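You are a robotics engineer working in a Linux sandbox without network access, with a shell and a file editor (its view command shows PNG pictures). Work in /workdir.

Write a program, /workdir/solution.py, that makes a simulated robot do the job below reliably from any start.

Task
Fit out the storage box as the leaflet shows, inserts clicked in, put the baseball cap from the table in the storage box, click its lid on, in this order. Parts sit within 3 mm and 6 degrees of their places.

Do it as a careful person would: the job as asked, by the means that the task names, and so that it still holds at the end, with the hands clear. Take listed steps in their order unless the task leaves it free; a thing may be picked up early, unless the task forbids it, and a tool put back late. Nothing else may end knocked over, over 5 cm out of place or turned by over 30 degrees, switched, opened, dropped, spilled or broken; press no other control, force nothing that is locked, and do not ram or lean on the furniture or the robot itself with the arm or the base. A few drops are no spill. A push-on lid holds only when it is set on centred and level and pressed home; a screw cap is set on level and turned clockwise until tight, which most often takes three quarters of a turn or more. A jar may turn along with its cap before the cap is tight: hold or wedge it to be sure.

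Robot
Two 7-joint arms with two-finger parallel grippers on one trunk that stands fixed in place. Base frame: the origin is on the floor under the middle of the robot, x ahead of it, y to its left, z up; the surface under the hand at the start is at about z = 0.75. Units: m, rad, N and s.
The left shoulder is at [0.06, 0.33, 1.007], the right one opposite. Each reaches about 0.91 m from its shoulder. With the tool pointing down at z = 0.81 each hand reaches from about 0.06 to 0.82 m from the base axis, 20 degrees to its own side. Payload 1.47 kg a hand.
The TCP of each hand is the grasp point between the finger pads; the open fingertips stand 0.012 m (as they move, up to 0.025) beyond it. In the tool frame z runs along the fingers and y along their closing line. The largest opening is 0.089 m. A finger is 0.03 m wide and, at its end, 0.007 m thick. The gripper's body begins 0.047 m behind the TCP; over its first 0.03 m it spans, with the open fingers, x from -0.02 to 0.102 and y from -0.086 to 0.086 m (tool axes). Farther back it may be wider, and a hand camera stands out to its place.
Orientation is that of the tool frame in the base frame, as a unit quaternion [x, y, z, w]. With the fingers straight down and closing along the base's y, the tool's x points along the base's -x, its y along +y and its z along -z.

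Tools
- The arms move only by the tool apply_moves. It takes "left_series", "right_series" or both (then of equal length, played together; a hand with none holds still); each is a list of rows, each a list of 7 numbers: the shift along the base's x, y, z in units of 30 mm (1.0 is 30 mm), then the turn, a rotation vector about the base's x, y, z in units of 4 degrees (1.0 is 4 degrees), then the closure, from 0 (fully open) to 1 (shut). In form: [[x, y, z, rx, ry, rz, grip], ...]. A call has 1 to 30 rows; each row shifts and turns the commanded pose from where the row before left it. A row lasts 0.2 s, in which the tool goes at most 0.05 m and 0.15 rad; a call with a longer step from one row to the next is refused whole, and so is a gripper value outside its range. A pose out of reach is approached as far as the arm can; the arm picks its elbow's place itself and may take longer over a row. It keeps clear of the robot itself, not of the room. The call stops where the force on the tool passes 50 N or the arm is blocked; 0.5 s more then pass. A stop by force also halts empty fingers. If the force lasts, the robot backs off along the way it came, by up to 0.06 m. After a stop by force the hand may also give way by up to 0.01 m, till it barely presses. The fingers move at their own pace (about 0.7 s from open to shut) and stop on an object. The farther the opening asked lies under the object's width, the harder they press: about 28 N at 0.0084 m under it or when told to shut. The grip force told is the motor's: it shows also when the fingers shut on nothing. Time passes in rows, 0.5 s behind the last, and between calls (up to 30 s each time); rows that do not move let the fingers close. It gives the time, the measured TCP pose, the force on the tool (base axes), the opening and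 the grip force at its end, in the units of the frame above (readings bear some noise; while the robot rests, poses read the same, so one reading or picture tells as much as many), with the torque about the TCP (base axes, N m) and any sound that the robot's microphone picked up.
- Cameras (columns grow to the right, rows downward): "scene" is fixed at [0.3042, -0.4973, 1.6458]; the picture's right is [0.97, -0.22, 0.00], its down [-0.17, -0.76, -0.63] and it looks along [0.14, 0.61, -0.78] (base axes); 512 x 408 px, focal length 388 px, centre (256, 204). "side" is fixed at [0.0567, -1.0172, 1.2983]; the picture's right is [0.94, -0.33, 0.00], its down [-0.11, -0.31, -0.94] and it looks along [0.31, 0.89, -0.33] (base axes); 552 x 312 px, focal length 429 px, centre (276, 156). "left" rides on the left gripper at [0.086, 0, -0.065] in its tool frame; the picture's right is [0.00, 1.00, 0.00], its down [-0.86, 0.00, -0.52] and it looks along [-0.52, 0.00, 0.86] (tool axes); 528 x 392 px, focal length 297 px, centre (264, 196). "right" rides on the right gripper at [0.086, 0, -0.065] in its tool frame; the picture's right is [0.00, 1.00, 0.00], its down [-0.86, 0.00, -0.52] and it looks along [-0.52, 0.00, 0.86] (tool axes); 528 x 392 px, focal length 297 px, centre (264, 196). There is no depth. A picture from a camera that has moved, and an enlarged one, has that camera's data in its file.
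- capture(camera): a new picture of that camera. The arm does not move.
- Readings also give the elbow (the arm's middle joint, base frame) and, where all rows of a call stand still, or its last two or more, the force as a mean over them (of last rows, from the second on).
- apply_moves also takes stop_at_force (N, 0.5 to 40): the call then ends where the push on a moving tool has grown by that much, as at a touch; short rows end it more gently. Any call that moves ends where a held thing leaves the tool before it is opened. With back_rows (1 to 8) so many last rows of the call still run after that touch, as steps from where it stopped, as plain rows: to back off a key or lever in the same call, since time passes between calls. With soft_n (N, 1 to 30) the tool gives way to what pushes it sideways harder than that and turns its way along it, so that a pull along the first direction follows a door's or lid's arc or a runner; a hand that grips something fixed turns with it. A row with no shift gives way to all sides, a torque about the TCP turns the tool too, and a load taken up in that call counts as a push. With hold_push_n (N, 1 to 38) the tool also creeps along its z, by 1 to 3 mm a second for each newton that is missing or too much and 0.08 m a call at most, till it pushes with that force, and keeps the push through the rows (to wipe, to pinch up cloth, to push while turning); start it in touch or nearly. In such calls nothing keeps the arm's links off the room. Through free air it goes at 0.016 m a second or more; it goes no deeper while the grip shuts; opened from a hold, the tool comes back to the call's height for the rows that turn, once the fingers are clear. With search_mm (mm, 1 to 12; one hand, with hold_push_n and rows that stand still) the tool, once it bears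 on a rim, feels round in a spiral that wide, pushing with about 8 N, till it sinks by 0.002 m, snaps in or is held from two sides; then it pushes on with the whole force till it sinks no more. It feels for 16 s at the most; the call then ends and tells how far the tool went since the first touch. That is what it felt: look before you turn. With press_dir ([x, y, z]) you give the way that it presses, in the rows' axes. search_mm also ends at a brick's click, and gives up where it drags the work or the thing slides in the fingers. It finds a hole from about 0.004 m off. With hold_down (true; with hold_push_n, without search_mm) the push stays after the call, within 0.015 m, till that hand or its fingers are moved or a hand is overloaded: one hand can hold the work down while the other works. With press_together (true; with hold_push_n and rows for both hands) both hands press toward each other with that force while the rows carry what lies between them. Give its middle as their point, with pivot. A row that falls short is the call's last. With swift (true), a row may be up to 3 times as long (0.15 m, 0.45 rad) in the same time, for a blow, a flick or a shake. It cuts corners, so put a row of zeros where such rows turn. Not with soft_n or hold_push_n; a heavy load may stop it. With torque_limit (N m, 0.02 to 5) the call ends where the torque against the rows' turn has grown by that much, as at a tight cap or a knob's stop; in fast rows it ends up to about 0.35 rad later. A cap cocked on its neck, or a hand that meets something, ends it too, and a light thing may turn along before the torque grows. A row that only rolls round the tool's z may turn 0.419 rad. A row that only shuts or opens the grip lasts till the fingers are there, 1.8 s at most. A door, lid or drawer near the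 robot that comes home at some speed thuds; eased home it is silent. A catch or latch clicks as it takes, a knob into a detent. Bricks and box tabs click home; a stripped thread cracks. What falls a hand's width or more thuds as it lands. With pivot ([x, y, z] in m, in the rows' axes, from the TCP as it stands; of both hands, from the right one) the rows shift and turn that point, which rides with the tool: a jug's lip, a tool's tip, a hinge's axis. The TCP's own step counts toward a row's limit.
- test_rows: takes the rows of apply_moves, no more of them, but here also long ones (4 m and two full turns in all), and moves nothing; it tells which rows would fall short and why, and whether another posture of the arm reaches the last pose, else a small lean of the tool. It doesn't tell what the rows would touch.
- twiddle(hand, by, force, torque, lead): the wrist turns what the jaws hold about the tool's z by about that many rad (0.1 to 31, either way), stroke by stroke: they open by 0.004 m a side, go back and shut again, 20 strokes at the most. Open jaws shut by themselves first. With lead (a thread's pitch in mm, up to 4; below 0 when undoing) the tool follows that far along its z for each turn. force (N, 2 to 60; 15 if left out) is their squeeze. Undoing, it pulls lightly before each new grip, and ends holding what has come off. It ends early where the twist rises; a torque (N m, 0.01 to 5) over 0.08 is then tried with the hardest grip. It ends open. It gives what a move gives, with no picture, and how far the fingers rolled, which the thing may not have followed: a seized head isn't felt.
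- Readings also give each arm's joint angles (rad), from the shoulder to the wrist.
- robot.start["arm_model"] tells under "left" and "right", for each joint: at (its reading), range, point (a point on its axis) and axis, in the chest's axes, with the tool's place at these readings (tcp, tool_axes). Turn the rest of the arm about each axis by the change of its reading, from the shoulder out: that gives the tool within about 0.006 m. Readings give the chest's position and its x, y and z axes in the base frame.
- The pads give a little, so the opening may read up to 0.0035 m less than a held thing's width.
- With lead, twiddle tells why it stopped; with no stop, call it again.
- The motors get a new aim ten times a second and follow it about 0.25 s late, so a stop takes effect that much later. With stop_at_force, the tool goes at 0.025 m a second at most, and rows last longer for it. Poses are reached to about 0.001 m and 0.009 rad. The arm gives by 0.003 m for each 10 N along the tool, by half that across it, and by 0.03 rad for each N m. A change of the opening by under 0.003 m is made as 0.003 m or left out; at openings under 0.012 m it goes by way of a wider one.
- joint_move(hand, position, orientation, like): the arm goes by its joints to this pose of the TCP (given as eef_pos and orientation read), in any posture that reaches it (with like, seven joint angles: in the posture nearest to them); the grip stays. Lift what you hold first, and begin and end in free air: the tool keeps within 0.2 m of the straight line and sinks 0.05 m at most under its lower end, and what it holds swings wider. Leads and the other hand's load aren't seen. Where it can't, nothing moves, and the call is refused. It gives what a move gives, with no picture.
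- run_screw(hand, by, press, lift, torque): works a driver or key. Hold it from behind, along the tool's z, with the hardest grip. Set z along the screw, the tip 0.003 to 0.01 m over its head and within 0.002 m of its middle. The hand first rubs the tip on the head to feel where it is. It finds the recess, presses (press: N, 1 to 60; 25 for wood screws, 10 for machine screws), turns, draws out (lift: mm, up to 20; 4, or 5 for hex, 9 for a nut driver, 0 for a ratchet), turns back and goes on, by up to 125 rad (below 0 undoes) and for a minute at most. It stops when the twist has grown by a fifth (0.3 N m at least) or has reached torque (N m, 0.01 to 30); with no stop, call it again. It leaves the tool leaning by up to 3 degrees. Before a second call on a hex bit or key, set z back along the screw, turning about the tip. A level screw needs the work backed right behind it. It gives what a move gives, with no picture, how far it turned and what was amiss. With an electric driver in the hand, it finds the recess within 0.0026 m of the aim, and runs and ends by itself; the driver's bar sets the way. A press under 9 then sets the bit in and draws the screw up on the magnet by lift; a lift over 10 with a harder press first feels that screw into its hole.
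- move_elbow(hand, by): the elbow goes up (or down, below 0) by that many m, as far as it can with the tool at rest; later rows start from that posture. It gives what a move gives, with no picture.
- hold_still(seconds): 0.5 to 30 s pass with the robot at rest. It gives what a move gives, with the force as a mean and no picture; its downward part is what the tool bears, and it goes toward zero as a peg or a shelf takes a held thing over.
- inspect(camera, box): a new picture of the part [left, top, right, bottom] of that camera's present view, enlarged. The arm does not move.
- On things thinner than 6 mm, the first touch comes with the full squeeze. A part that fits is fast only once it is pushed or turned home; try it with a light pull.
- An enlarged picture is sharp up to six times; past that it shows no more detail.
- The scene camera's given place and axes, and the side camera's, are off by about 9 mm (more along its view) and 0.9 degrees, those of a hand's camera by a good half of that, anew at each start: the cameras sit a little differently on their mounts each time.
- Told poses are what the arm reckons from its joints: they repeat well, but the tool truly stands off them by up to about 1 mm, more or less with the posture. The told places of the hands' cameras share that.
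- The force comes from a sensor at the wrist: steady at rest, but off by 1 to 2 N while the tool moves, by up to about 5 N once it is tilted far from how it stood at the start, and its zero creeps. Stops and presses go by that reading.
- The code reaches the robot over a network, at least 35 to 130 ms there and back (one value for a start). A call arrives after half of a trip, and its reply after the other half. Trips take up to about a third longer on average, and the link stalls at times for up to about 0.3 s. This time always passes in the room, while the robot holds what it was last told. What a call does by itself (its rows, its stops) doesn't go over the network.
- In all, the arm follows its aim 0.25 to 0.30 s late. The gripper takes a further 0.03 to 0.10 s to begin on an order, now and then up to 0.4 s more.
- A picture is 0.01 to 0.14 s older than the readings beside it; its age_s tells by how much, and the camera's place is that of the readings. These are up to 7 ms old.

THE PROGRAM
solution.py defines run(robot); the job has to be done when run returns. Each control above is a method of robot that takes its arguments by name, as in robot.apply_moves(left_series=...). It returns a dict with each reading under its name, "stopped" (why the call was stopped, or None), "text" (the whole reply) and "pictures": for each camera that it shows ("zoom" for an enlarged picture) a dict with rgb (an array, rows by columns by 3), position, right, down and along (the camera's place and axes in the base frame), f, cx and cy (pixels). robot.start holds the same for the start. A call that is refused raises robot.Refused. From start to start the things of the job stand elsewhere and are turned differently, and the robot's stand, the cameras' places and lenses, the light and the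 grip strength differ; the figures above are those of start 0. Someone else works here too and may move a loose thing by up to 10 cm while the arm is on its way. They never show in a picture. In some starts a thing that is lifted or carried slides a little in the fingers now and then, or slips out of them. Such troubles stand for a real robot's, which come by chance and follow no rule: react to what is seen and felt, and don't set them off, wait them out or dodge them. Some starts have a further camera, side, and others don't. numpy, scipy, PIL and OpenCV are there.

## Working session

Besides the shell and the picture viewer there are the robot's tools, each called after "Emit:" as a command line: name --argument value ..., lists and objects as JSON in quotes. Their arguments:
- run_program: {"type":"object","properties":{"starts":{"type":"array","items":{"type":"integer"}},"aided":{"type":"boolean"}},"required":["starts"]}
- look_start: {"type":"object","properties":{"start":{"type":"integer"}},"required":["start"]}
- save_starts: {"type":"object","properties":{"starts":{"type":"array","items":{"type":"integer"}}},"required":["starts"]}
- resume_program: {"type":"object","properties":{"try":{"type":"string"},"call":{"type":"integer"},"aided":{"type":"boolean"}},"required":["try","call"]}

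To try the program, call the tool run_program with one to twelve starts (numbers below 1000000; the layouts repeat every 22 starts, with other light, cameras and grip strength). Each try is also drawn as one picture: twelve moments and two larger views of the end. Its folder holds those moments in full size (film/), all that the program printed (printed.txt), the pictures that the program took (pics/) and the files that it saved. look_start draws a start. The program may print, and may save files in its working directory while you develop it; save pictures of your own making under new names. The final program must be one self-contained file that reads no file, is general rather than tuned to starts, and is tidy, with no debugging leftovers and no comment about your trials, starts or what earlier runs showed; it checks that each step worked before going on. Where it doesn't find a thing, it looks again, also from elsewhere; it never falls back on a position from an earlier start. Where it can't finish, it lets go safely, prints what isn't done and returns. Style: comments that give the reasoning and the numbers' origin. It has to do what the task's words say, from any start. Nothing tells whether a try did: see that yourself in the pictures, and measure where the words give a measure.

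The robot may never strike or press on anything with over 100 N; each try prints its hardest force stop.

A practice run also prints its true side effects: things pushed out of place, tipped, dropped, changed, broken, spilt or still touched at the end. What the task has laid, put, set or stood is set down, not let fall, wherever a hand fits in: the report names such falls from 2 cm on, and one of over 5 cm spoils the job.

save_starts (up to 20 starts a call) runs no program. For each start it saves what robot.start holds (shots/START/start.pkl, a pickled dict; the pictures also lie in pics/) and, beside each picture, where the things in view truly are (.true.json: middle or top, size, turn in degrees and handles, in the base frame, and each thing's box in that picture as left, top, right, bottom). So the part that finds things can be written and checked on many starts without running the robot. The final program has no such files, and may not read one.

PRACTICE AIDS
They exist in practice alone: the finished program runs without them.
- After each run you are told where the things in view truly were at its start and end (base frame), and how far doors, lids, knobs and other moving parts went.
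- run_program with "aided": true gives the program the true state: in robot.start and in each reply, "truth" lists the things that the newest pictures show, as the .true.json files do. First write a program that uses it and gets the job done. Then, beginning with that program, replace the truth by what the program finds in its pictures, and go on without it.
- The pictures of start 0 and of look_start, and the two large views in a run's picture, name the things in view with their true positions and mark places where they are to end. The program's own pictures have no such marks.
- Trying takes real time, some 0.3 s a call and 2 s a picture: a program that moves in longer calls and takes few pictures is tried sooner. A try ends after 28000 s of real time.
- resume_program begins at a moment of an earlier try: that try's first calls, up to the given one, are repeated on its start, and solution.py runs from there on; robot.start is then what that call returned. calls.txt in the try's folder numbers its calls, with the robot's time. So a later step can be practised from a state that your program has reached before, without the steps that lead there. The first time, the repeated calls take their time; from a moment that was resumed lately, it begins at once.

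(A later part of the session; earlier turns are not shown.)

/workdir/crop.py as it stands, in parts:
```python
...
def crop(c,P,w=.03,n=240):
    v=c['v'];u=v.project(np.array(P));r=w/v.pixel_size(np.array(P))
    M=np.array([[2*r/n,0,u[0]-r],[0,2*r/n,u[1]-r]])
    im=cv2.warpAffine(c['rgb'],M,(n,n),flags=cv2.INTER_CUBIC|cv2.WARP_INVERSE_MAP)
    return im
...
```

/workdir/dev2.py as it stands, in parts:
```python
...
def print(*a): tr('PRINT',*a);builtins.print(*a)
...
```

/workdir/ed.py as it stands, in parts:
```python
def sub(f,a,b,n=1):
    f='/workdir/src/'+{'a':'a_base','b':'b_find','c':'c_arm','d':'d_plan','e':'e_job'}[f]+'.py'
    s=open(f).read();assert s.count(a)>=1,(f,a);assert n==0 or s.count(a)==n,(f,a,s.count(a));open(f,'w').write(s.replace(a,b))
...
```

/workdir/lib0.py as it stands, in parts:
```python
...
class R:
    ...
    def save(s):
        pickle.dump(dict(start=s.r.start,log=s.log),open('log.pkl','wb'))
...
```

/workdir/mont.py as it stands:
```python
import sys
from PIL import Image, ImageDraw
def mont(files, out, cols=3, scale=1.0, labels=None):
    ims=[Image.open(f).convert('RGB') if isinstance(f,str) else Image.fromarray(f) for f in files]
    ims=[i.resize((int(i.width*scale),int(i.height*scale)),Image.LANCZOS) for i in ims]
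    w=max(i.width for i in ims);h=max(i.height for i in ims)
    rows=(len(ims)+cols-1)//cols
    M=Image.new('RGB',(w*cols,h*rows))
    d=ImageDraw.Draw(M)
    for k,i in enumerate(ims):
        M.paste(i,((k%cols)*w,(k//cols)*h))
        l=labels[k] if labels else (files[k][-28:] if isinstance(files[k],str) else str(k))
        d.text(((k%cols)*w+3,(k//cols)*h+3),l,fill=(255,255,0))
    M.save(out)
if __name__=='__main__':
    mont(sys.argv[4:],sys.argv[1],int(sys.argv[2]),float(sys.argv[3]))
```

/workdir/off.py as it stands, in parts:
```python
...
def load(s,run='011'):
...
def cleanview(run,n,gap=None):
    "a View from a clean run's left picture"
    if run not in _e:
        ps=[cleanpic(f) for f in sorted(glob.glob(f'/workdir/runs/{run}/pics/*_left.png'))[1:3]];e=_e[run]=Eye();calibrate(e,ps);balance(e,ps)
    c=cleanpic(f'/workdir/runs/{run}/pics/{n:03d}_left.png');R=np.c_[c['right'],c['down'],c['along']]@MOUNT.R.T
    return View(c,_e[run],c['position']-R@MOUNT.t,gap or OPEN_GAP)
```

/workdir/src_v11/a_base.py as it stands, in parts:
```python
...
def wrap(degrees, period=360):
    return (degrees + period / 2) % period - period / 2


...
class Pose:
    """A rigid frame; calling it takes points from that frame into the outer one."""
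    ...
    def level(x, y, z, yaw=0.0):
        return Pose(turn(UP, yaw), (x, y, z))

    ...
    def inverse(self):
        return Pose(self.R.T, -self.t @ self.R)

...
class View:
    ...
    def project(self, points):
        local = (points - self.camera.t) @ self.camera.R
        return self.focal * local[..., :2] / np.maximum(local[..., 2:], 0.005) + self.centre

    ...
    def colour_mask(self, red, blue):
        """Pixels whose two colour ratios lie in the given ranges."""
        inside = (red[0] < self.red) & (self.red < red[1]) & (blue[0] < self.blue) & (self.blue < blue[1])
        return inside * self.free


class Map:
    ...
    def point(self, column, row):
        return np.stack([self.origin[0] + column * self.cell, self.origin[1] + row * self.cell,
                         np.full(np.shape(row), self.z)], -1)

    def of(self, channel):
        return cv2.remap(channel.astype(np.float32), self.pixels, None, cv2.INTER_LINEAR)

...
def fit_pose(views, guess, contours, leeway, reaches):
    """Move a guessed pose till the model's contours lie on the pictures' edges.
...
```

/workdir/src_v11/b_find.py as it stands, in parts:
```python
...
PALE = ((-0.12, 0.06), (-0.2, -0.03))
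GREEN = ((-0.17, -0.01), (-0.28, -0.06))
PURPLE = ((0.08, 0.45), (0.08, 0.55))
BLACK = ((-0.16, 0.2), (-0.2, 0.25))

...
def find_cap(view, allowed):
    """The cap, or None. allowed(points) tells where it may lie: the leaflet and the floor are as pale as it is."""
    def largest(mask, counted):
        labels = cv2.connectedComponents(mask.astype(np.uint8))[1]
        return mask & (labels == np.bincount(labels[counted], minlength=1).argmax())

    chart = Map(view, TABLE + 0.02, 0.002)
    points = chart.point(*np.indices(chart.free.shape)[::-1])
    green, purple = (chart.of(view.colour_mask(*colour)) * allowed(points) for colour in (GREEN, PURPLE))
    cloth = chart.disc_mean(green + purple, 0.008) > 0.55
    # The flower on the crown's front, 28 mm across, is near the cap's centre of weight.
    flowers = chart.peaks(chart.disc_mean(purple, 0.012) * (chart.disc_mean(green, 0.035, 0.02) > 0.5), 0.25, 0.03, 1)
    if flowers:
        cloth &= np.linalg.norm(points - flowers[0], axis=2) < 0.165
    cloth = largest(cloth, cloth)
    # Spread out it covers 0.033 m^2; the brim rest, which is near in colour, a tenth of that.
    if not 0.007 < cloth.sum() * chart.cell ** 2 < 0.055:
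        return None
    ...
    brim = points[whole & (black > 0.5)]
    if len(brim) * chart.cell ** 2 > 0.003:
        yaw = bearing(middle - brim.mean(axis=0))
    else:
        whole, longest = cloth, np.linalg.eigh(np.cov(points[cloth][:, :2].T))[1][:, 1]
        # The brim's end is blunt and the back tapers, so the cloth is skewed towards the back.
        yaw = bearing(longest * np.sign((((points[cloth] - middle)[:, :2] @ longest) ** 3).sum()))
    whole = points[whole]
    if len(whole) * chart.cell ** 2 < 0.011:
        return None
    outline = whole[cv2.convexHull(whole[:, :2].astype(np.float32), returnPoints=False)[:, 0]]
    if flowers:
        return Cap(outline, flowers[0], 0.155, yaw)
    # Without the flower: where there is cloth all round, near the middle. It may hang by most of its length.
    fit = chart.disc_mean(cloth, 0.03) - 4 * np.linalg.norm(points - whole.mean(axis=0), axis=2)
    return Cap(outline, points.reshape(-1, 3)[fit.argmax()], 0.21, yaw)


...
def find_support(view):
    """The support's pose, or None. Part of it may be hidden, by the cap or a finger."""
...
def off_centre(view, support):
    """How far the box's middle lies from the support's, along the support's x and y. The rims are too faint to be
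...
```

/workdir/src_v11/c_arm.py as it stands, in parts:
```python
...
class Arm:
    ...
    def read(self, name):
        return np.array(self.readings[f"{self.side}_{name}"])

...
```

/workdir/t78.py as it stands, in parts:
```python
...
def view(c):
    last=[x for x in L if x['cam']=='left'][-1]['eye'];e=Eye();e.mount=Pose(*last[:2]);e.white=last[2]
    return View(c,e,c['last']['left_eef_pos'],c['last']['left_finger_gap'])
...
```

View /tmp/a.png

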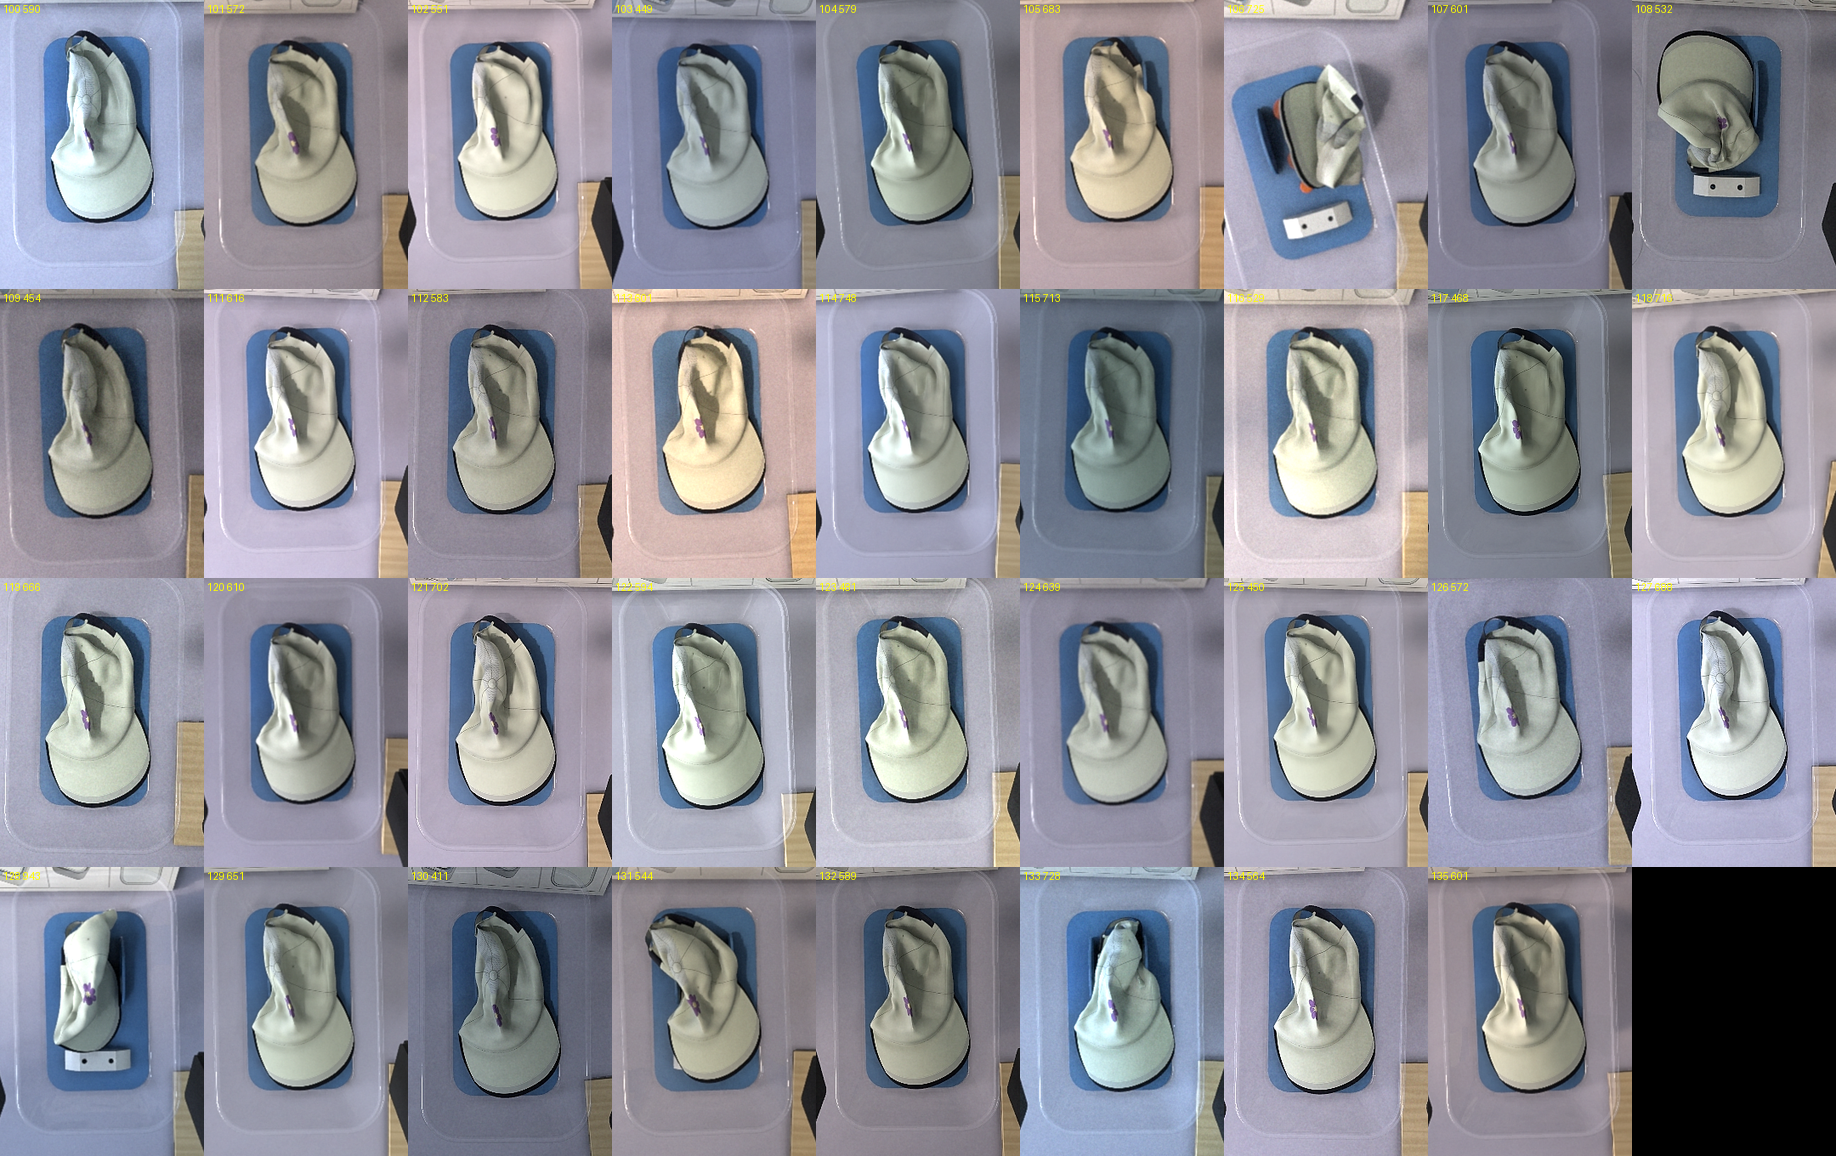

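```bash
cd /workdir; cat > t87.py <<'E'
from off import *
R=pickle.load(open('/tmp/R.pkl','rb'))
def q(x,p=(2,50,98)): return ' '.join('%5.2f'%a for a in np.percentile(x,p))
for run,k in R:
    n=774 if run[-3:]=='128' else k[-1]
    v=cleanview(run,n);s=find_support(v)
    r,b=cv2.blur(v.red,(5,5)),cv2.blur(v.blue,(5,5))
    yy,xx=np.indices(r.shape)
    m=(b<-.06)&(r<.12)&(xx>205)&(xx<340)&(yy>88)&(yy<305)&(v.grey>.35*np.median(v.grey))
    m=cv2.erode(m.astype('u1'),np.ones((7,7)))>0
    w=(b<-.15)&(xx>372)&(yy>270)&(v.free>0);w=cv2.erode(w.astype('u1'),np.ones((9,9)))>0
    # the table: everything nearly grey
    t=(yy>100)&(v.free>0)&(xx<190);t=cv2.erode(t.astype('u1'),np.ones((9,9)))>0
    print(run[-3:],'cloth r',q(r[m]),'b',q(b[m]),'| wood r',q(r[w]) if w.any() else '-','b',q(b[w]) if w.any() else '-','| table r',q(r[t]),'b',q(b[t]),'| in %.2f'%v.colour_mask(*GREEN)[m].mean())
E
python3 t87.py
```

```text
100 cloth r -0.06 -0.04 -0.02 b -0.21 -0.18 -0.10 | wood r  0.07  0.08  0.11 b -0.34 -0.32 -0.30 | table r -0.01 -0.00  0.01 b -0.02 -0.00  0.01 | in 1.00
101 cloth r -0.07 -0.05 -0.03 b -0.22 -0.18 -0.10 | wood r  0.06  0.08  0.11 b -0.34 -0.31 -0.28 | table r -0.01  0.00  0.01 b -0.01 -0.00  0.01 | in 1.00
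102 cloth r -0.06 -0.05 -0.02 b -0.21 -0.18 -0.12 | wood r  0.07  0.08  0.10 b -0.33 -0.31 -0.29 | table r -0.01  0.01  0.03 b -0.03 -0.01  0.01 | in 1.00
103 cloth r -0.06 -0.05 -0.04 b -0.21 -0.18 -0.11 | wood r  0.09  0.10  0.12 b -0.34 -0.32 -0.31 | table r -0.01 -0.00  0.01 b -0.02  0.00  0.01 | in 1.00
104 cloth r -0.06 -0.04 -0.02 b -0.23 -0.20 -0.11 | wood r  0.09  0.10  0.11 b -0.34 -0.32 -0.31 | table r -0.01  0.00  0.01 b -0.01 -0.00  0.01 | in 1.00
105 cloth r -0.06 -0.04 -0.03 b -0.21 -0.19 -0.11 | wood r  0.06  0.09  0.11 b -0.34 -0.31 -0.27 | table r -0.01  0.00  0.01 b -0.02 -0.00  0.02 | in 1.00
106 cloth r -0.07 -0.04 -0.01 b -0.22 -0.18 -0.11 | wood r  0.08  0.10  0.11 b -0.34 -0.32 -0.30 | table r -0.32  0.00  0.02 b -0.02 -0.01  0.22 | in 0.95
107 cloth r -0.06 -0.05 -0.04 b -0.22 -0.19 -0.11 | wood r  0.09  0.10  0.11 b -0.34 -0.33 -0.31 | table r -0.01  0.00  0.02 b -0.02 -0.01  0.01 | in 1.00
108 cloth r -0.07 -0.04 -0.01 b -0.21 -0.19 -0.09 | wood r  0.08  0.10  0.11 b -0.34 -0.32 -0.29 | table r -0.06 -0.00  0.01 b -0.15 -0.00  0.02 | in 0.98
109 cloth r -0.07 -0.05 -0.03 b -0.22 -0.18 -0.10 | wood r  0.08  0.09  0.12 b -0.34 -0.32 -0.30 | table r -0.01  0.01  0.03 b -0.04 -0.01  0.01 | in 0.99
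111 cloth r -0.06 -0.04 -0.02 b -0.22 -0.19 -0.12 | wood r  0.06  0.07  0.10 b -0.32 -0.30 -0.28 | table r -0.01  0.00  0.01 b -0.02 -0.01  0.01 | in 1.00
112 cloth r -0.06 -0.04 -0.02 b -0.22 -0.19 -0.11 | wood r  0.07  0.09  0.11 b -0.34 -0.31 -0.29 | table r -0.01  0.00  0.01 b -0.02 -0.00  0.01 | in 1.00
113 cloth r -0.06 -0.04 -0.03 b -0.23 -0.17 -0.11 | wood r  0.08  0.10  0.11 b -0.35 -0.32 -0.29 | table r -0.01 -0.00  0.01 b -0.01 -0.00  0.01 | in 1.00
114 cloth r -0.06 -0.03 -0.01 b -0.23 -0.20 -0.11 | wood r  0.08  0.09  0.12 b -0.35 -0.32 -0.31 | table r -0.01  0.00  0.01 b -0.02 -0.01  0.01 | in 0.94
115 cloth r -0.07 -0.05 -0.04 b -0.20 -0.18 -0.11 | wood r  0.08  0.09  0.12 b -0.34 -0.31 -0.29 | table r -0.01  0.00  0.02 b -0.02 -0.00  0.01 | in 1.00
116 cloth r -0.09 -0.05 -0.03 b -0.19 -0.16 -0.09 | wood r  0.05  0.07  0.12 b -0.34 -0.30 -0.26 | table r -0.02 -0.00  0.01 b -0.02  0.00  0.02 | in 1.00
117 cloth r -0.06 -0.03 -0.01 b -0.23 -0.21 -0.12 | wood r  0.08  0.09  0.11 b -0.35 -0.32 -0.30 | table r -0.01 -0.00  0.01 b -0.01  0.00  0.02 | in 0.95
118 cloth r -0.06 -0.04 -0.02 b -0.21 -0.19 -0.11 | wood r  0.05  0.06  0.09 b -0.31 -0.28 -0.25 | table r -0.01  0.00  0.01 b -0.01 -0.00  0.01 | in 1.00
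119 cloth r -0.07 -0.05 -0.03 b -0.21 -0.18 -0.11 | wood r  0.06  0.09  0.11 b -0.35 -0.32 -0.29 | table r -0.02 -0.00  0.01 b -0.01  0.00  0.02 | in 1.00
120 cloth r -0.06 -0.04 -0.02 b -0.22 -0.19 -0.11 | wood r  0.08  0.09  0.11 b -0.34 -0.32 -0.30 | table r -0.01 -0.00  0.01 b -0.01  0.00  0.02 | in 1.00
121 cloth r -0.06 -0.04 -0.03 b -0.22 -0.19 -0.11 | wood r  0.06  0.08  0.10 b -0.32 -0.29 -0.27 | table r -0.01  0.00  0.01 b -0.02 -0.00  0.02 | in 1.00
122 cloth r -0.05 -0.04 -0.03 b -0.21 -0.19 -0.11 | wood r  0.09  0.10  0.11 b -0.34 -0.33 -0.31 | table r -0.01 -0.00  0.01 b -0.01 -0.00  0.02 | in 1.00
123 cloth r -0.06 -0.04 -0.02 b -0.21 -0.19 -0.11 | wood r  0.07  0.09  0.10 b -0.33 -0.31 -0.29 | table r -0.01  0.00  0.01 b -0.02 -0.00  0.02 | in 1.00
124 cloth r -0.06 -0.05 -0.04 b -0.21 -0.18 -0.11 | wood r  0.09  0.10  0.11 b -0.35 -0.32 -0.30 | table r -0.01  0.00  0.01 b -0.01 -0.00  0.01 | in 1.00
125 cloth r -0.06 -0.04 -0.02 b -0.21 -0.19 -0.11 | wood r  0.06  0.08  0.11 b -0.33 -0.30 -0.28 | table r -0.01  0.00  0.01 b -0.01 -0.00  0.01 | in 1.00
126 cloth r -0.06 -0.04 -0.03 b -0.22 -0.18 -0.11 | wood r  0.08  0.10  0.11 b -0.34 -0.32 -0.30 | table r -0.01 -0.00  0.01 b -0.01  0.00  0.02 | in 1.00
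127 cloth r -0.05 -0.04 -0.03 b -0.20 -0.17 -0.09 | wood r  0.09  0.10  0.11 b -0.34 -0.32 -0.30 | table r -0.01  0.00  0.01 b -0.02 -0.01  0.01 | in 1.00
128 cloth r -0.07 -0.00  0.04 b -0.25 -0.20 -0.09 | wood r  0.09  0.10  0.11 b -0.34 -0.32 -0.31 | table r -0.01  0.05  0.07 b -0.07 -0.05  0.01 | in 0.43
129 cloth r -0.06 -0.04 -0.03 b -0.21 -0.19 -0.10 | wood r  0.09  0.09  0.11 b -0.33 -0.32 -0.30 | table r -0.01  0.00  0.01 b -0.01 -0.00  0.01 | in 1.00
130 cloth r -0.06 -0.05 -0.03 b -0.22 -0.18 -0.10 | wood r  0.09  0.10  0.11 b -0.35 -0.33 -0.31 | table r -0.01  0.00  0.01 b -0.02  0.00  0.01 | in 1.00
131 cloth r -0.06 -0.04 -0.03 b -0.21 -0.19 -0.10 | wood r  0.06  0.09  0.11 b -0.34 -0.31 -0.28 | table r -0.01  0.00  0.01 b -0.02 -0.00  0.01 | in 1.00
132 cloth r -0.08 -0.05 -0.03 b -0.21 -0.18 -0.11 | wood r  0.07  0.09  0.12 b -0.34 -0.31 -0.29 | table r -0.01  0.01  0.02 b -0.03 -0.01  0.01 | in 1.00
133 cloth r -0.06 -0.03  0.01 b -0.23 -0.20 -0.09 | wood r  0.05  0.07  0.10 b -0.32 -0.29 -0.27 | table r -0.01  0.00  0.02 b -0.03 -0.01  0.02 | in 0.89
134 cloth r -0.06 -0.04 -0.01 b -0.22 -0.19 -0.13 | wood r  0.08  0.10  0.12 b -0.34 -0.32 -0.30 | table r -0.01  0.00  0.01 b -0.02 -0.00  0.02 | in 0.98
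135 cloth r -0.10 -0.05 -0.03 b -0.21 -0.17 -0.11 | wood r  0.07  0.09  0.10 b -0.33 -0.31 -0.28 | table r -0.03 -0.01  0.01 b -0.01  0.00  0.04 | in 1.00
```

```bash
cd /workdir; grep -n "def off_centre" -A26 src/b_find.py; cat runs/049_start131/printed.txt; cat > t88.py <<'E'
from off import *
R=pickle.load(open('/tmp/R.pkl','rb'))
def track(v,p):
    pose,share,count=fit_pose([v],p,support_contours,[0.003, 0.003, 0.001, 0.2, 0.2, 1],(8,4,2,2));return Pose.level(*pose.t,pose.yaw),share,count
for run,k in R:
    if run[:3]=='045': continue
    k=[n for n in k if n]
    if run[-3:]=='128': k=[717,750,774]
    v=cleanview(run,k[0]);s=find_support(v);s=Pose.level(*s.t,wrap(s.yaw+90,180)-90);s,_,_=track(v,s);o=run[-3:]+' yaw %.1f off %s'%(s.yaw,np.round(off_centre(v,s)*1e3,1))
    for n in k[1:]:
        v=cleanview(run,n);p,sh,c=track(v,s);o+=' | %d d %s dyaw %.1f sh %.2f n %d off %s'%(n,np.round((s.inverse()*p).t*1e3,1),p.yaw-s.yaw,sh,c,np.round(off_centre(v,p)*1e3,1))
    print(o)
E
python3 t88.py; R=runs/049_start131/pics; python3 mont.py /tmp/a.png 4 .85 $R/434_left.png $R/437_left.png $R/441_left.png $R/461_left.png $R/469_left.png $R/489_left.png $R/495_left.png $R/544_left.png
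```

```text
186:def off_centre(view, support):
187-    """How far the box's middle lies from the support's, along the support's x and y. The rims are too faint to be
188-    matched point by point to a millimetre, so their brightness is averaged along the straight stretches."""
189-    shifts, widths = np.arange(-0.006, 0.0061, 0.00025), np.arange(0.087, 0.127, 0.00025)
190-
191-    def agreement(outward, farther, straight):
192-        along = np.outer(np.linspace(-straight, straight, 121), np.cross(UP, outward))
193-        pixels = view.project(support(np.outer(widths + farther, outward)[:, None] + along + (0.0965 - BOX_FLOOR) * UP))
194-        grey = view.sample(np.log(view.grey + 10), pixels)
195-        seen = (view.sample(view.free, pixels) > 0.99).all(axis=0)
196-        profile = (np.clip(grey - gaussian_filter1d(grey, 14, axis=0), -0.04, 0.04) * seen).mean(axis=1)
197-        slope, bright = gaussian_filter1d(profile, 5, order=1), gaussian_filter1d(profile, 3)
198-        # Going outward: the wall begins, lit or shaded; the flange is bright; the flange ends.
199-        return sum(np.interp(width + sum(outward) * shifts, widths, response)
200-                   for width, response in ((0.1030, np.abs(slope)), (0.1108, 0.12 * bright), (0.1128, -slope)))
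201-
202-    # The far end's rim is seen against the leaflet, and is left out.
203-    scores = agreement([1, 0, 0], 0, 0.12) + agreement([-1, 0, 0], 0, 0.12), agreement([0, -1, 0], 0.066, 0.06)
204-    # Across the box, the reading's zero lies at 0.7 mm.
205-    return shifts[np.argmax(scores, axis=1)] - [0.0007, 0]
206-
207-
208-def lathe(profile, count=36):
209-    """The corners of a round solid from its (radius, height) pairs."""
210-    return np.concatenate([circle(r, z, count=count)[0] for r, z in profile])
211-
212-
fitting a brim rest: the brim rest is no longer where it was
putting in the cap: the cap has pushed the support or the box out of place
The box is fitted out, the cap is in it and the lid is clicked on.
112 yaw -91.0 off [-0.4 -0.7] | 583 d [-0.  -0.8 -0.3] dyaw -0.0 sh 0.73 n 144 off [-0.4 -1. ]
113 yaw -88.3 off [0.1 0.3] | 601 d [ 0.3 -0.2 -0.2] dyaw 0.0 sh 0.72 n 142 off [0.1 0.3]
114 yaw -88.5 off [0.1 0. ] | 748 d [ 0.2 -0.1 -0.2] dyaw 0.0 sh 0.71 n 139 off [ 0.3 -0.2]
115 yaw -91.4 off [0.8 0.5] | 713 d [-0.2 -0.2 -0.9] dyaw 0.0 sh 0.71 n 139 off [0.8 0.3]
116 yaw -88.9 off [-1.2  0.5] | 529 d [ 0.4  0.  -0.6] dyaw 0.0 sh 0.66 n 130 off [-1.2  0.3]
117 yaw -87.7 off [-1.4  0. ] | 468 d [-0.4  0.3 -0.2] dyaw -0.0 sh 0.68 n 134 off [-0.9 -0.2]
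118 yaw -87.7 off [ 0.3 -0.2] | 716 d [ 0.3  0.1 -0.1] dyaw -0.0 sh 0.69 n 135 off [ 0.3 -0.2]
119 yaw -91.1 off [-0.2  0. ] | 666 d [-0.3  0.1 -0.2] dyaw -0.0 sh 0.70 n 137 off [-0.2  0. ]
120 yaw -89.4 off [ 0.1 -0.5] | 610 d [ 0.3  0.1 -0.7] dyaw -0.0 sh 0.67 n 131 off [ 0.6 -0.7]
121 yaw -90.6 off [0.6 0. ] | 702 d [ 0.1  0.2 -0. ] dyaw -0.0 sh 0.76 n 148 off [ 0.6 -0.2]
122 yaw -87.3 off [-0.7  0.3] | 594 d [-0.1  0.1 -0.1] dyaw -0.0 sh 0.69 n 135 off [-0.4  0. ]
123 yaw -88.1 off [-0.2 -0.2] | 481 d [-0.3  0.3 -0.6] dyaw 0.0 sh 0.72 n 141 off [-0.2 -0.7]
124 yaw -88.8 off [0.1 0. ] | 639 d [ 0.  -0.1 -0.4] dyaw -0.0 sh 0.69 n 135 off [ 0.1 -0.5]
125 yaw -87.6 off [-0.2  0.3] | 450 d [-0.1  0.1 -0.1] dyaw 0.0 sh 0.68 n 134 off [0.1 0.3]
126 yaw -85.0 off [ 0.1 -1. ] | 572 d [-0.4 -0.3 -0.4] dyaw -0.0 sh 0.73 n 144 off [ 0.1 -1. ]
127 yaw -88.1 off [ 0.6 -0.5] | 688 d [-0.3 -0.2 -0.2] dyaw -0.1 sh 0.74 n 146 off [ 0.6 -0.5]
128 yaw -89.2 off [-0.7 -1. ] | 750 d [-0. -0. -0.] dyaw 0.0 sh 0.79 n 154 off [-0.7 -1. ] | 774 d [ 0.  -0.1 -0.4] dyaw 0.0 sh 0.75 n 147 off [-0.7 -1.2]
129 yaw -88.8 off [ 0.1 -1.5] | 651 d [ 0.1 -0.1 -0.2] dyaw -0.0 sh 0.75 n 147 off [ 0.1 -1.5]
130 yaw -89.1 off [0.1 0.3] | 411 d [-0.4  0.2 -0.3] dyaw -0.1 sh 0.72 n 142 off [ 0.3 -0.2]
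131 yaw -88.6 off [-0.2 -1.2] | 461 d [ 0.7 -3.8 -0.3] dyaw 0.0 sh 0.69 n 135 off [-0.7  2.3] | 465 d [ 0.4 -3.8 -0.4] dyaw 0.0 sh 0.70 n 138 off [-0.7  2.3] | 495 d [ 0.1 -4.  -0. ] dyaw -0.2 sh 0.77 n 150 off [1.3 3.5] | 544 d [ 4.2  1.4 -0.2] dyaw -0.3 sh 0.74 n 145 off [ 0.1 -0.2]
132 yaw -89.2 off [-0.4 -0.7] | 589 d [ 0.2  0.3 -0.2] dyaw 0.0 sh 0.72 n 142 off [-0.4 -0.7]
133 yaw -88.7 off [ 0.1 -0.7] | 728 d [ 0.1 -0.1 -0.5] dyaw -0.0 sh 0.76 n 148 off [ 0.6 -0.7]
134 yaw -91.2 off [-0.7 -1. ] | 564 d [-0.   0.1  0.2] dyaw -0.0 sh 0.68 n 134 off [-0.7 -0.7]
135 yaw -88.2 off [-0.7 -1.2] | 601 d [-0.1  0.2 -0.2] dyaw 0.0 sh 0.66 n 129 off [-0.4 -1.2]
```

View /tmp/a.png

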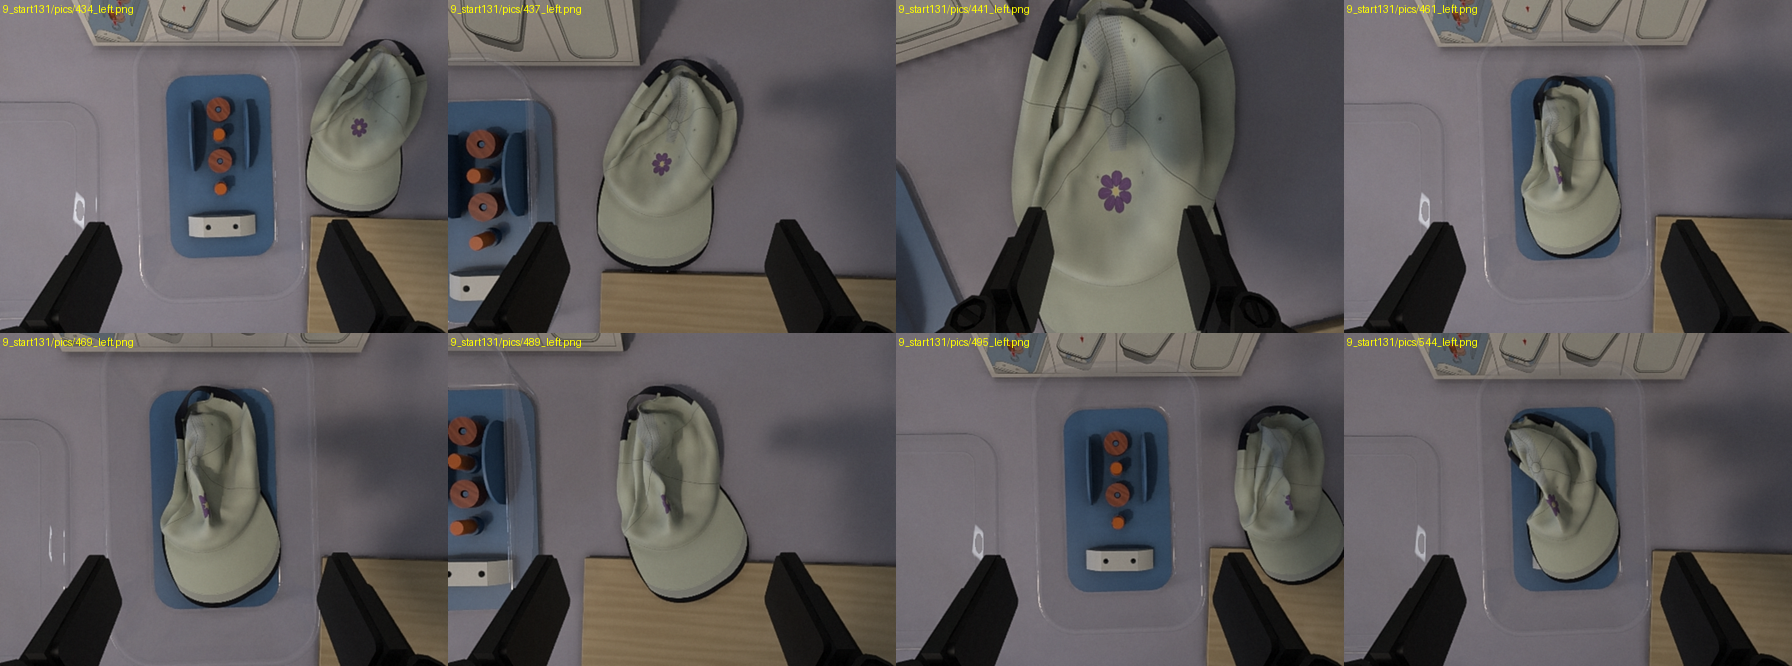

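```bash
cd /workdir; cat ed.py; cat > p92.py <<'E'
from ed import *
sub('b','''GREEN = ((-0.17, -0.01), (-0.28, -0.06))
''','''GREEN = ((-0.17, -0.01), (-0.28, -0.06))
LIT_GREEN = ((-0.01, 0.04), (-0.27, -0.13))         # a warm lamp's beam shifts it half the way to the wood
''')
sub('b','''    green, purple = (chart.of(view.colour_mask(*colour)) * allowed(points) for colour in (GREEN, PURPLE))
''','''    green = chart.of(view.colour_mask(*GREEN) + view.colour_mask(*LIT_GREEN)) * allowed(points)
    purple = chart.of(view.colour_mask(*PURPLE)) * allowed(points)
''')
sub('b','''    if len(whole) * chart.cell ** 2 < 0.011:
''','''    # Folded up, it may cover less than a third of its area; then only the flower makes it certain.
    if len(whole) * chart.cell ** 2 < 0.011 and not flowers:
''')
E
python3 p92.py; cat > t89.py <<'E'
import glob,pickle,sys,json,numpy as np
from multiprocessing import Pool
from PIL import Image
def ns(d):
    g={}
    for f in sorted(glob.glob(f'/workdir/{d}/[a-e]_*.py')): exec(compile(open(f).read(),f,'exec'),g)
    return g
A,B=ns('src_v11'),ns('src')
import off
R=dict(pickle.load(open('/tmp/R.pkl','rb')))
def one(run):
    off.cv2.setNumThreads(1)
    bx=off.find_support(off.cleanview(run,[n for n in R[run] if n][0])).t
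    on=lambda p:(p[...,0]>.15)&(p[...,1]<.8)&~((p[...,0]>bx[0]+.19)&(p[...,1]>bx[1]-.17))
    o=[];n=0;gaps=[]
    for f in sorted(glob.glob(f'runs/{run}/pics/*_left.json')):
        j=json.load(open(f));k=int(f.split('/')[-1][:-10]);z=j['position'][2]
        if k==0 or not(abs(z-1.11)<.006 or abs(z-1.17)<.016): continue
        v=off.cleanview(run,k);a,b=A['find_cap'](v,on),B['find_cap'](v,on);n+=1
        if (a is None)!=(b is None): o.append((k,'new' if b else 'lost',b and b.t.round(2)[:2].tolist()))
        elif a and (np.linalg.norm(a.t-b.t)>.004 or np.linalg.norm(a.pinch-b.pinch)>.004 or abs(a.yaw-b.yaw)>4): o.append((k,((b.t-a.t)[:2]*1e3).round().tolist(),((b.pinch-a.pinch)[:2]*1e3).round().tolist(),round(b.yaw-a.yaw)))
    return run,n,o
if __name__=='__main__':
    with Pool(2) as p:
        T=0
        for r,n,o in p.imap(one,list(R)):
            T+=n
            if o: print(r,n,o)
        print(T)
E
time python3 t89.py
```

```text
def sub(f,a,b,n=1):
    f='/workdir/src/'+{'a':'a_base','b':'b_find','c':'c_arm','d':'d_plan','e':'e_job'}[f]+'.py'
    s=open(f).read();assert s.count(a)>=1,(f,a);assert n==0 or s.count(a)==n,(f,a,s.count(a));open(f,'w').write(s.replace(a,b))
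def between(f,a,b,new):
    f='/workdir/src/'+{'a':'a_base','b':'b_find','c':'c_arm','d':'d_plan','e':'e_job'}[f]+'.py'
    s=open(f).read();assert s.count(a)==1,(a,s.count(a));i=s.index(a);j=s.index(b,i) if b else len(s);open(f,'w').write(s[:i]+new+s[j:])
045_start100 20 [(593, [-75.0, 8.0], [-76.0, 32.0], -12), (595, [-65.0, 10.0], [-104.0, 40.0], -10), (596, [-63.0, 11.0], [-34.0, 38.0], -11), (611, [-47.0, 2.0], [-66.0, 30.0], -8), (612, [-49.0, 1.0], [-66.0, 30.0], -8)]multiprocessing.pool.RemoteTraceback: 
"""
Traceback (most recent call last):
  File "/workdir/t89.py", line 13, in one
    bx=off.find_support(off.cleanview(run,[n for n in R[run] if n][0])).t
       ^^^^^^^^^^^^^^^^^^^^^^^^^^^^^^^^^^^^^^^^^^^^^^^^^^^^^^^^^^^^^^^^^^
AttributeError: 'NoneType' object has no attribute 't'
"""

The above exception was the direct cause of the following exception:

Traceback (most recent call last):
  File "/workdir/t89.py", line 26, in <module>
    for r,n,o in p.imap(one,list(R)):
                 ~~~~~~^^^^^^^^^^^^^
AttributeError: 'NoneType' object has no attribute 't'

real	0m4.353s
user	0m6.999s
sys	0m0.478s
```

```bash
cd /workdir; python3 - <<'E'
from PIL import Image
fs=['runs/049_start127/pics/662_left.png','runs/049_start132/pics/563_left.png','runs/049_start130/pics/385_left.png']
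ims=[Image.open(f).convert('RGB').crop((170,70,360,320)).resize((570,750),Image.LANCZOS).point(lambda v:min(255,v*1.4)) for f in fs]
m=Image.new('RGB',(1710,750));[m.paste(i,(570*k,0)) for k,i in enumerate(ims)];m.save('/tmp/b.png')
E
```

```text
(no output)
```

View /tmp/b.png

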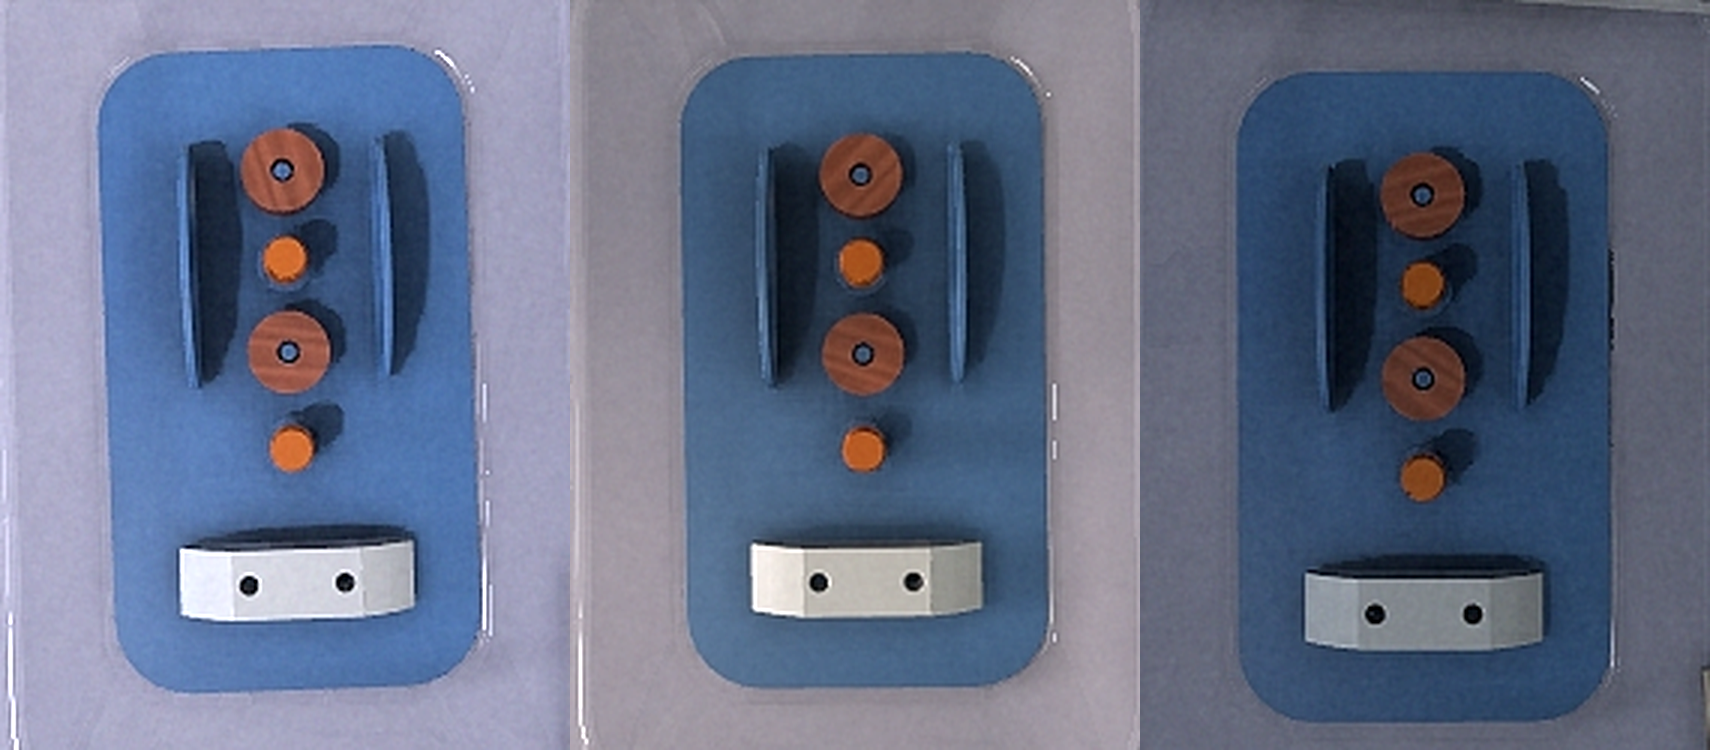

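```bash
cd /workdir; python3 - <<'E'
s=open('t89.py').read()
s=s.replace("bx=off.find_support(off.cleanview(run,[n for n in R[run] if n][0])).t","k0=[n for n in R[run] if n][0];bx=off.cleanview(run,k0).camera.t")
s=s.replace("v=off.cleanview(run,k);","v=off.cleanview(run,k);")
s=s.replace("        print(T)","        print(T);pickle.dump(D,open('/tmp/D.pkl','wb'))").replace("T=0","T=0;D=[]").replace("T+=n","T+=n;D+=[(r,x[0]) for x in o]")
open('t89.py','w').write(s)
E
time python3 t89.py | cut -c1-420
cat > t90.py <<'E'
from t89 import *
import cv2
from mont import mont
D=pickle.load(open('/tmp/D.pkl','rb'));D=D[int(sys.argv[1])::int(sys.argv[2])][:20];ims=[]
for run,k in D:
    bx=off.cleanview(run,[n for n in R[run] if n][0]).camera.t
    on=lambda p:(p[...,0]>.15)&(p[...,1]<.8)&~((p[...,0]>bx[0]+.19)&(p[...,1]>bx[1]-.17))
    v=off.cleanview(run,k);im=(v.rgb*1.3).clip(0,255).astype('u1');m=v.colour_mask(*B['LIT_GREEN'])>0;im[m]=im[m]//2+[0,0,120]
    for g,col in((A,(255,0,0)),(B,(255,255,0))):
        c=g['find_cap'](v,on)
        if c: cv2.polylines(im,[np.int32(v.project(c.outline))],True,col,2 if g is A else 1)
    ims.append(im)
mont(ims,'/tmp/a.png',5,.7,['%s %d'%(r[-3:],k) for r,k in D])
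E
python3 t90.py 0 $(python3 -c "import pickle;print(max(1,len(pickle.load(open('/tmp/D.pkl','rb')))//20))")
```

```text
045_start100 20 [(593, [-75.0, 8.0], [-76.0, 32.0], -12), (595, [-65.0, 10.0], [-104.0, 40.0], -10), (596, [-63.0, 11.0], [-34.0, 38.0], -11), (611, [-47.0, 2.0], [-66.0, 30.0], -8), (612, [-49.0, 1.0], [-66.0, 30.0], -8)]
045_start101 20 [(575, [-18.0, 0.0], [-18.0, 10.0], -5), (576, [-16.0, 0.0], [-18.0, 10.0], -5)]
045_start105 20 [(34, [0.0, 1.0], [0.0, 0.0], 180)]
045_start106 78 [(655, [0.0, -4.0], [0.0, 0.0], -1), (667, [0.0, -4.0], [0.0, 0.0], -1), (791, [0.0, 0.0], [-8.0, -10.0], 1), (794, 'new', [0.53, 0.43]), (833, [0.0, 0.0], [-8.0, -6.0], 0), (875, [0.0, 0.0], [-6.0, -6.0], 0), (878, 'new', [0.53, 0.43]), (918, [0.0, 0.0], [-4.0, -2.0], 1), (921, 'new', [0.53, 0.43])]
045_start107 18 [(621, 'new', [0.73, 0.72]), (622, 'new', [0.74, 0.72])]
045_start108 31 [(71, [0.0, 0.0], [2.0, -14.0], -1), (82, [0.0, 0.0], [2.0, -18.0], -1), (114, [-1.0, 0.0], [-10.0, 6.0], 0), (117, [0.0, 0.0], [-16.0, -12.0], 0), (121, [0.0, 0.0], [-12.0, -10.0], -1), (414, [0.0, 0.0], [-4.0, 2.0], 0), (416, [0.0, 0.0], [-4.0, 2.0], 0), (440, [0.0, 0.0], [-12.0, -14.0], 0)]
045_start111 20 [(619, [-68.0, 5.0], [-112.0, 34.0], -10), (620, [-29.0, 473.0], [40.0, 492.0], 169), (637, [-61.0, 2.0], [-96.0, 34.0], 1), (638, [-60.0, 1.0], [-98.0, 26.0], 1)]
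048_start116 23 [(532, 'new', [0.52, 0.72]), (534, 'new', [0.53, 0.74]), (535, 'new', [0.51, 0.74]), (553, 'new', [0.55, 0.75]), (554, 'new', [0.55, 0.75])]
048_start117 20 [(26, [24.0, 0.0], [0.0, 0.0], 10), (70, [20.0, 1.0], [0.0, 0.0], 10), (441, [16.0, 0.0], [0.0, 0.0], 9), (444, [20.0, 0.0], [0.0, 0.0], 10), (471, [0.0, 0.0], [-2.0, 4.0], 0)]
048_start118 21 [(719, 'lost', None), (720, [-39.0, 8.0], [-42.0, 42.0], 350), (735, [-27.0, 3.0], [-46.0, 54.0], -9), (736, [-27.0, 3.0], [-50.0, 38.0], -9)]
048_start119 21 [(670, [0.0, 0.0], [2.0, 10.0], 0)]
048_start120 20 [(613, [-12.0, 0.0], [-12.0, 8.0], -3), (614, [-11.0, 0.0], [-14.0, 10.0], -3), (630, [0.0, 0.0], [-2.0, 4.0], 0), (631, [0.0, 0.0], [-2.0, 4.0], 0)]
048_start121 22 [(27, [19.0, 0.0], [0.0, 0.0], 7), (65, [6.0, 0.0], [0.0, 0.0], 0), (69, [18.0, 0.0], [0.0, 0.0], 6), (205, [6.0, 0.0], [0.0, 0.0], 0), (435, [8.0, 0.0], [0.0, 0.0], 0), (455, [7.0, 0.0], [0.0, 0.0], 0), (542, [7.0, 0.0], [0.0, 0.0], 0), (649, [7.0, 0.0], [0.0, 0.0], 0), (650, [7.0, 0.0], [0.0, 0.0], 0), (652, [8.0, 0.0], [0.0, 0.0], 0), (674, [7.0, 0.0], [0.0, 0.0], 0), (675, [7.0, 0.0], [0.0, 0.0], 
048_start123 19 [(485, [-12.0, 0.0], [-2.0, 2.0], -1), (486, [-5.0, 0.0], [-2.0, 2.0], -1), (501, [-10.0, 0.0], [-14.0, 42.0], 352), (502, [-1.0, 0.0], [-6.0, 0.0], 0)]
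049_start124 21 [(660, 'new', [0.68, 0.72]), (661, 'new', [0.67, 0.72])]
049_start128 78 [(15, [0.0, 1.0], [10.0, 0.0], 193), (19, [12.0, 1.0], [68.0, 18.0], 17), (27, [3.0, 0.0], [62.0, 42.0], 11), (30, [0.0, 1.0], [12.0, -4.0], 197), (66, [4.0, 0.0], [0.0, 0.0], 9), (103, [5.0, 12.0], [0.0, 0.0], -347), (106, [2.0, 0.0], [0.0, 0.0], 4), (109, [5.0, 0.0], [0.0, 0.0], 4), (395, [5.0, 12.0], [0.0, 0.0], -345), (588, [3.0, 11.0], [0.0, 0.0], -343), (689, [3.0, 13.0], [0.0, 0.0], 17), (690, 
049_start129 22 [(654, [-4.0, 0.0], [-4.0, 2.0], -1), (655, [-1.0, 0.0], [-4.0, 2.0], -1)]
049_start130 19 [(353, [6.0, 1.0], [0.0, 0.0], 0)]
049_start133 22 [(16, [0.0, 0.0], [0.0, 0.0], 5), (27, [4.0, 0.0], [0.0, 0.0], 0), (30, [4.0, 0.0], [0.0, 0.0], 0), (34, [0.0, 0.0], [0.0, 0.0], 4), (566, [4.0, 0.0], [0.0, 0.0], 0), (699, [5.0, 0.0], [0.0, 0.0], 0), (731, 'new', [0.63, 0.73]), (733, 'new', [0.62, 0.74]), (734, 'new', [0.62, 0.74]), (751, 'new', [0.63, 0.75]), (752, 'new', [0.63, 0.75])]
049_start135 20 [(576, [0.0, 0.0], [0.0, 0.0], 180)]
845
real	0m58.698s
user	1m47.773s
sys	0m2.339s
```

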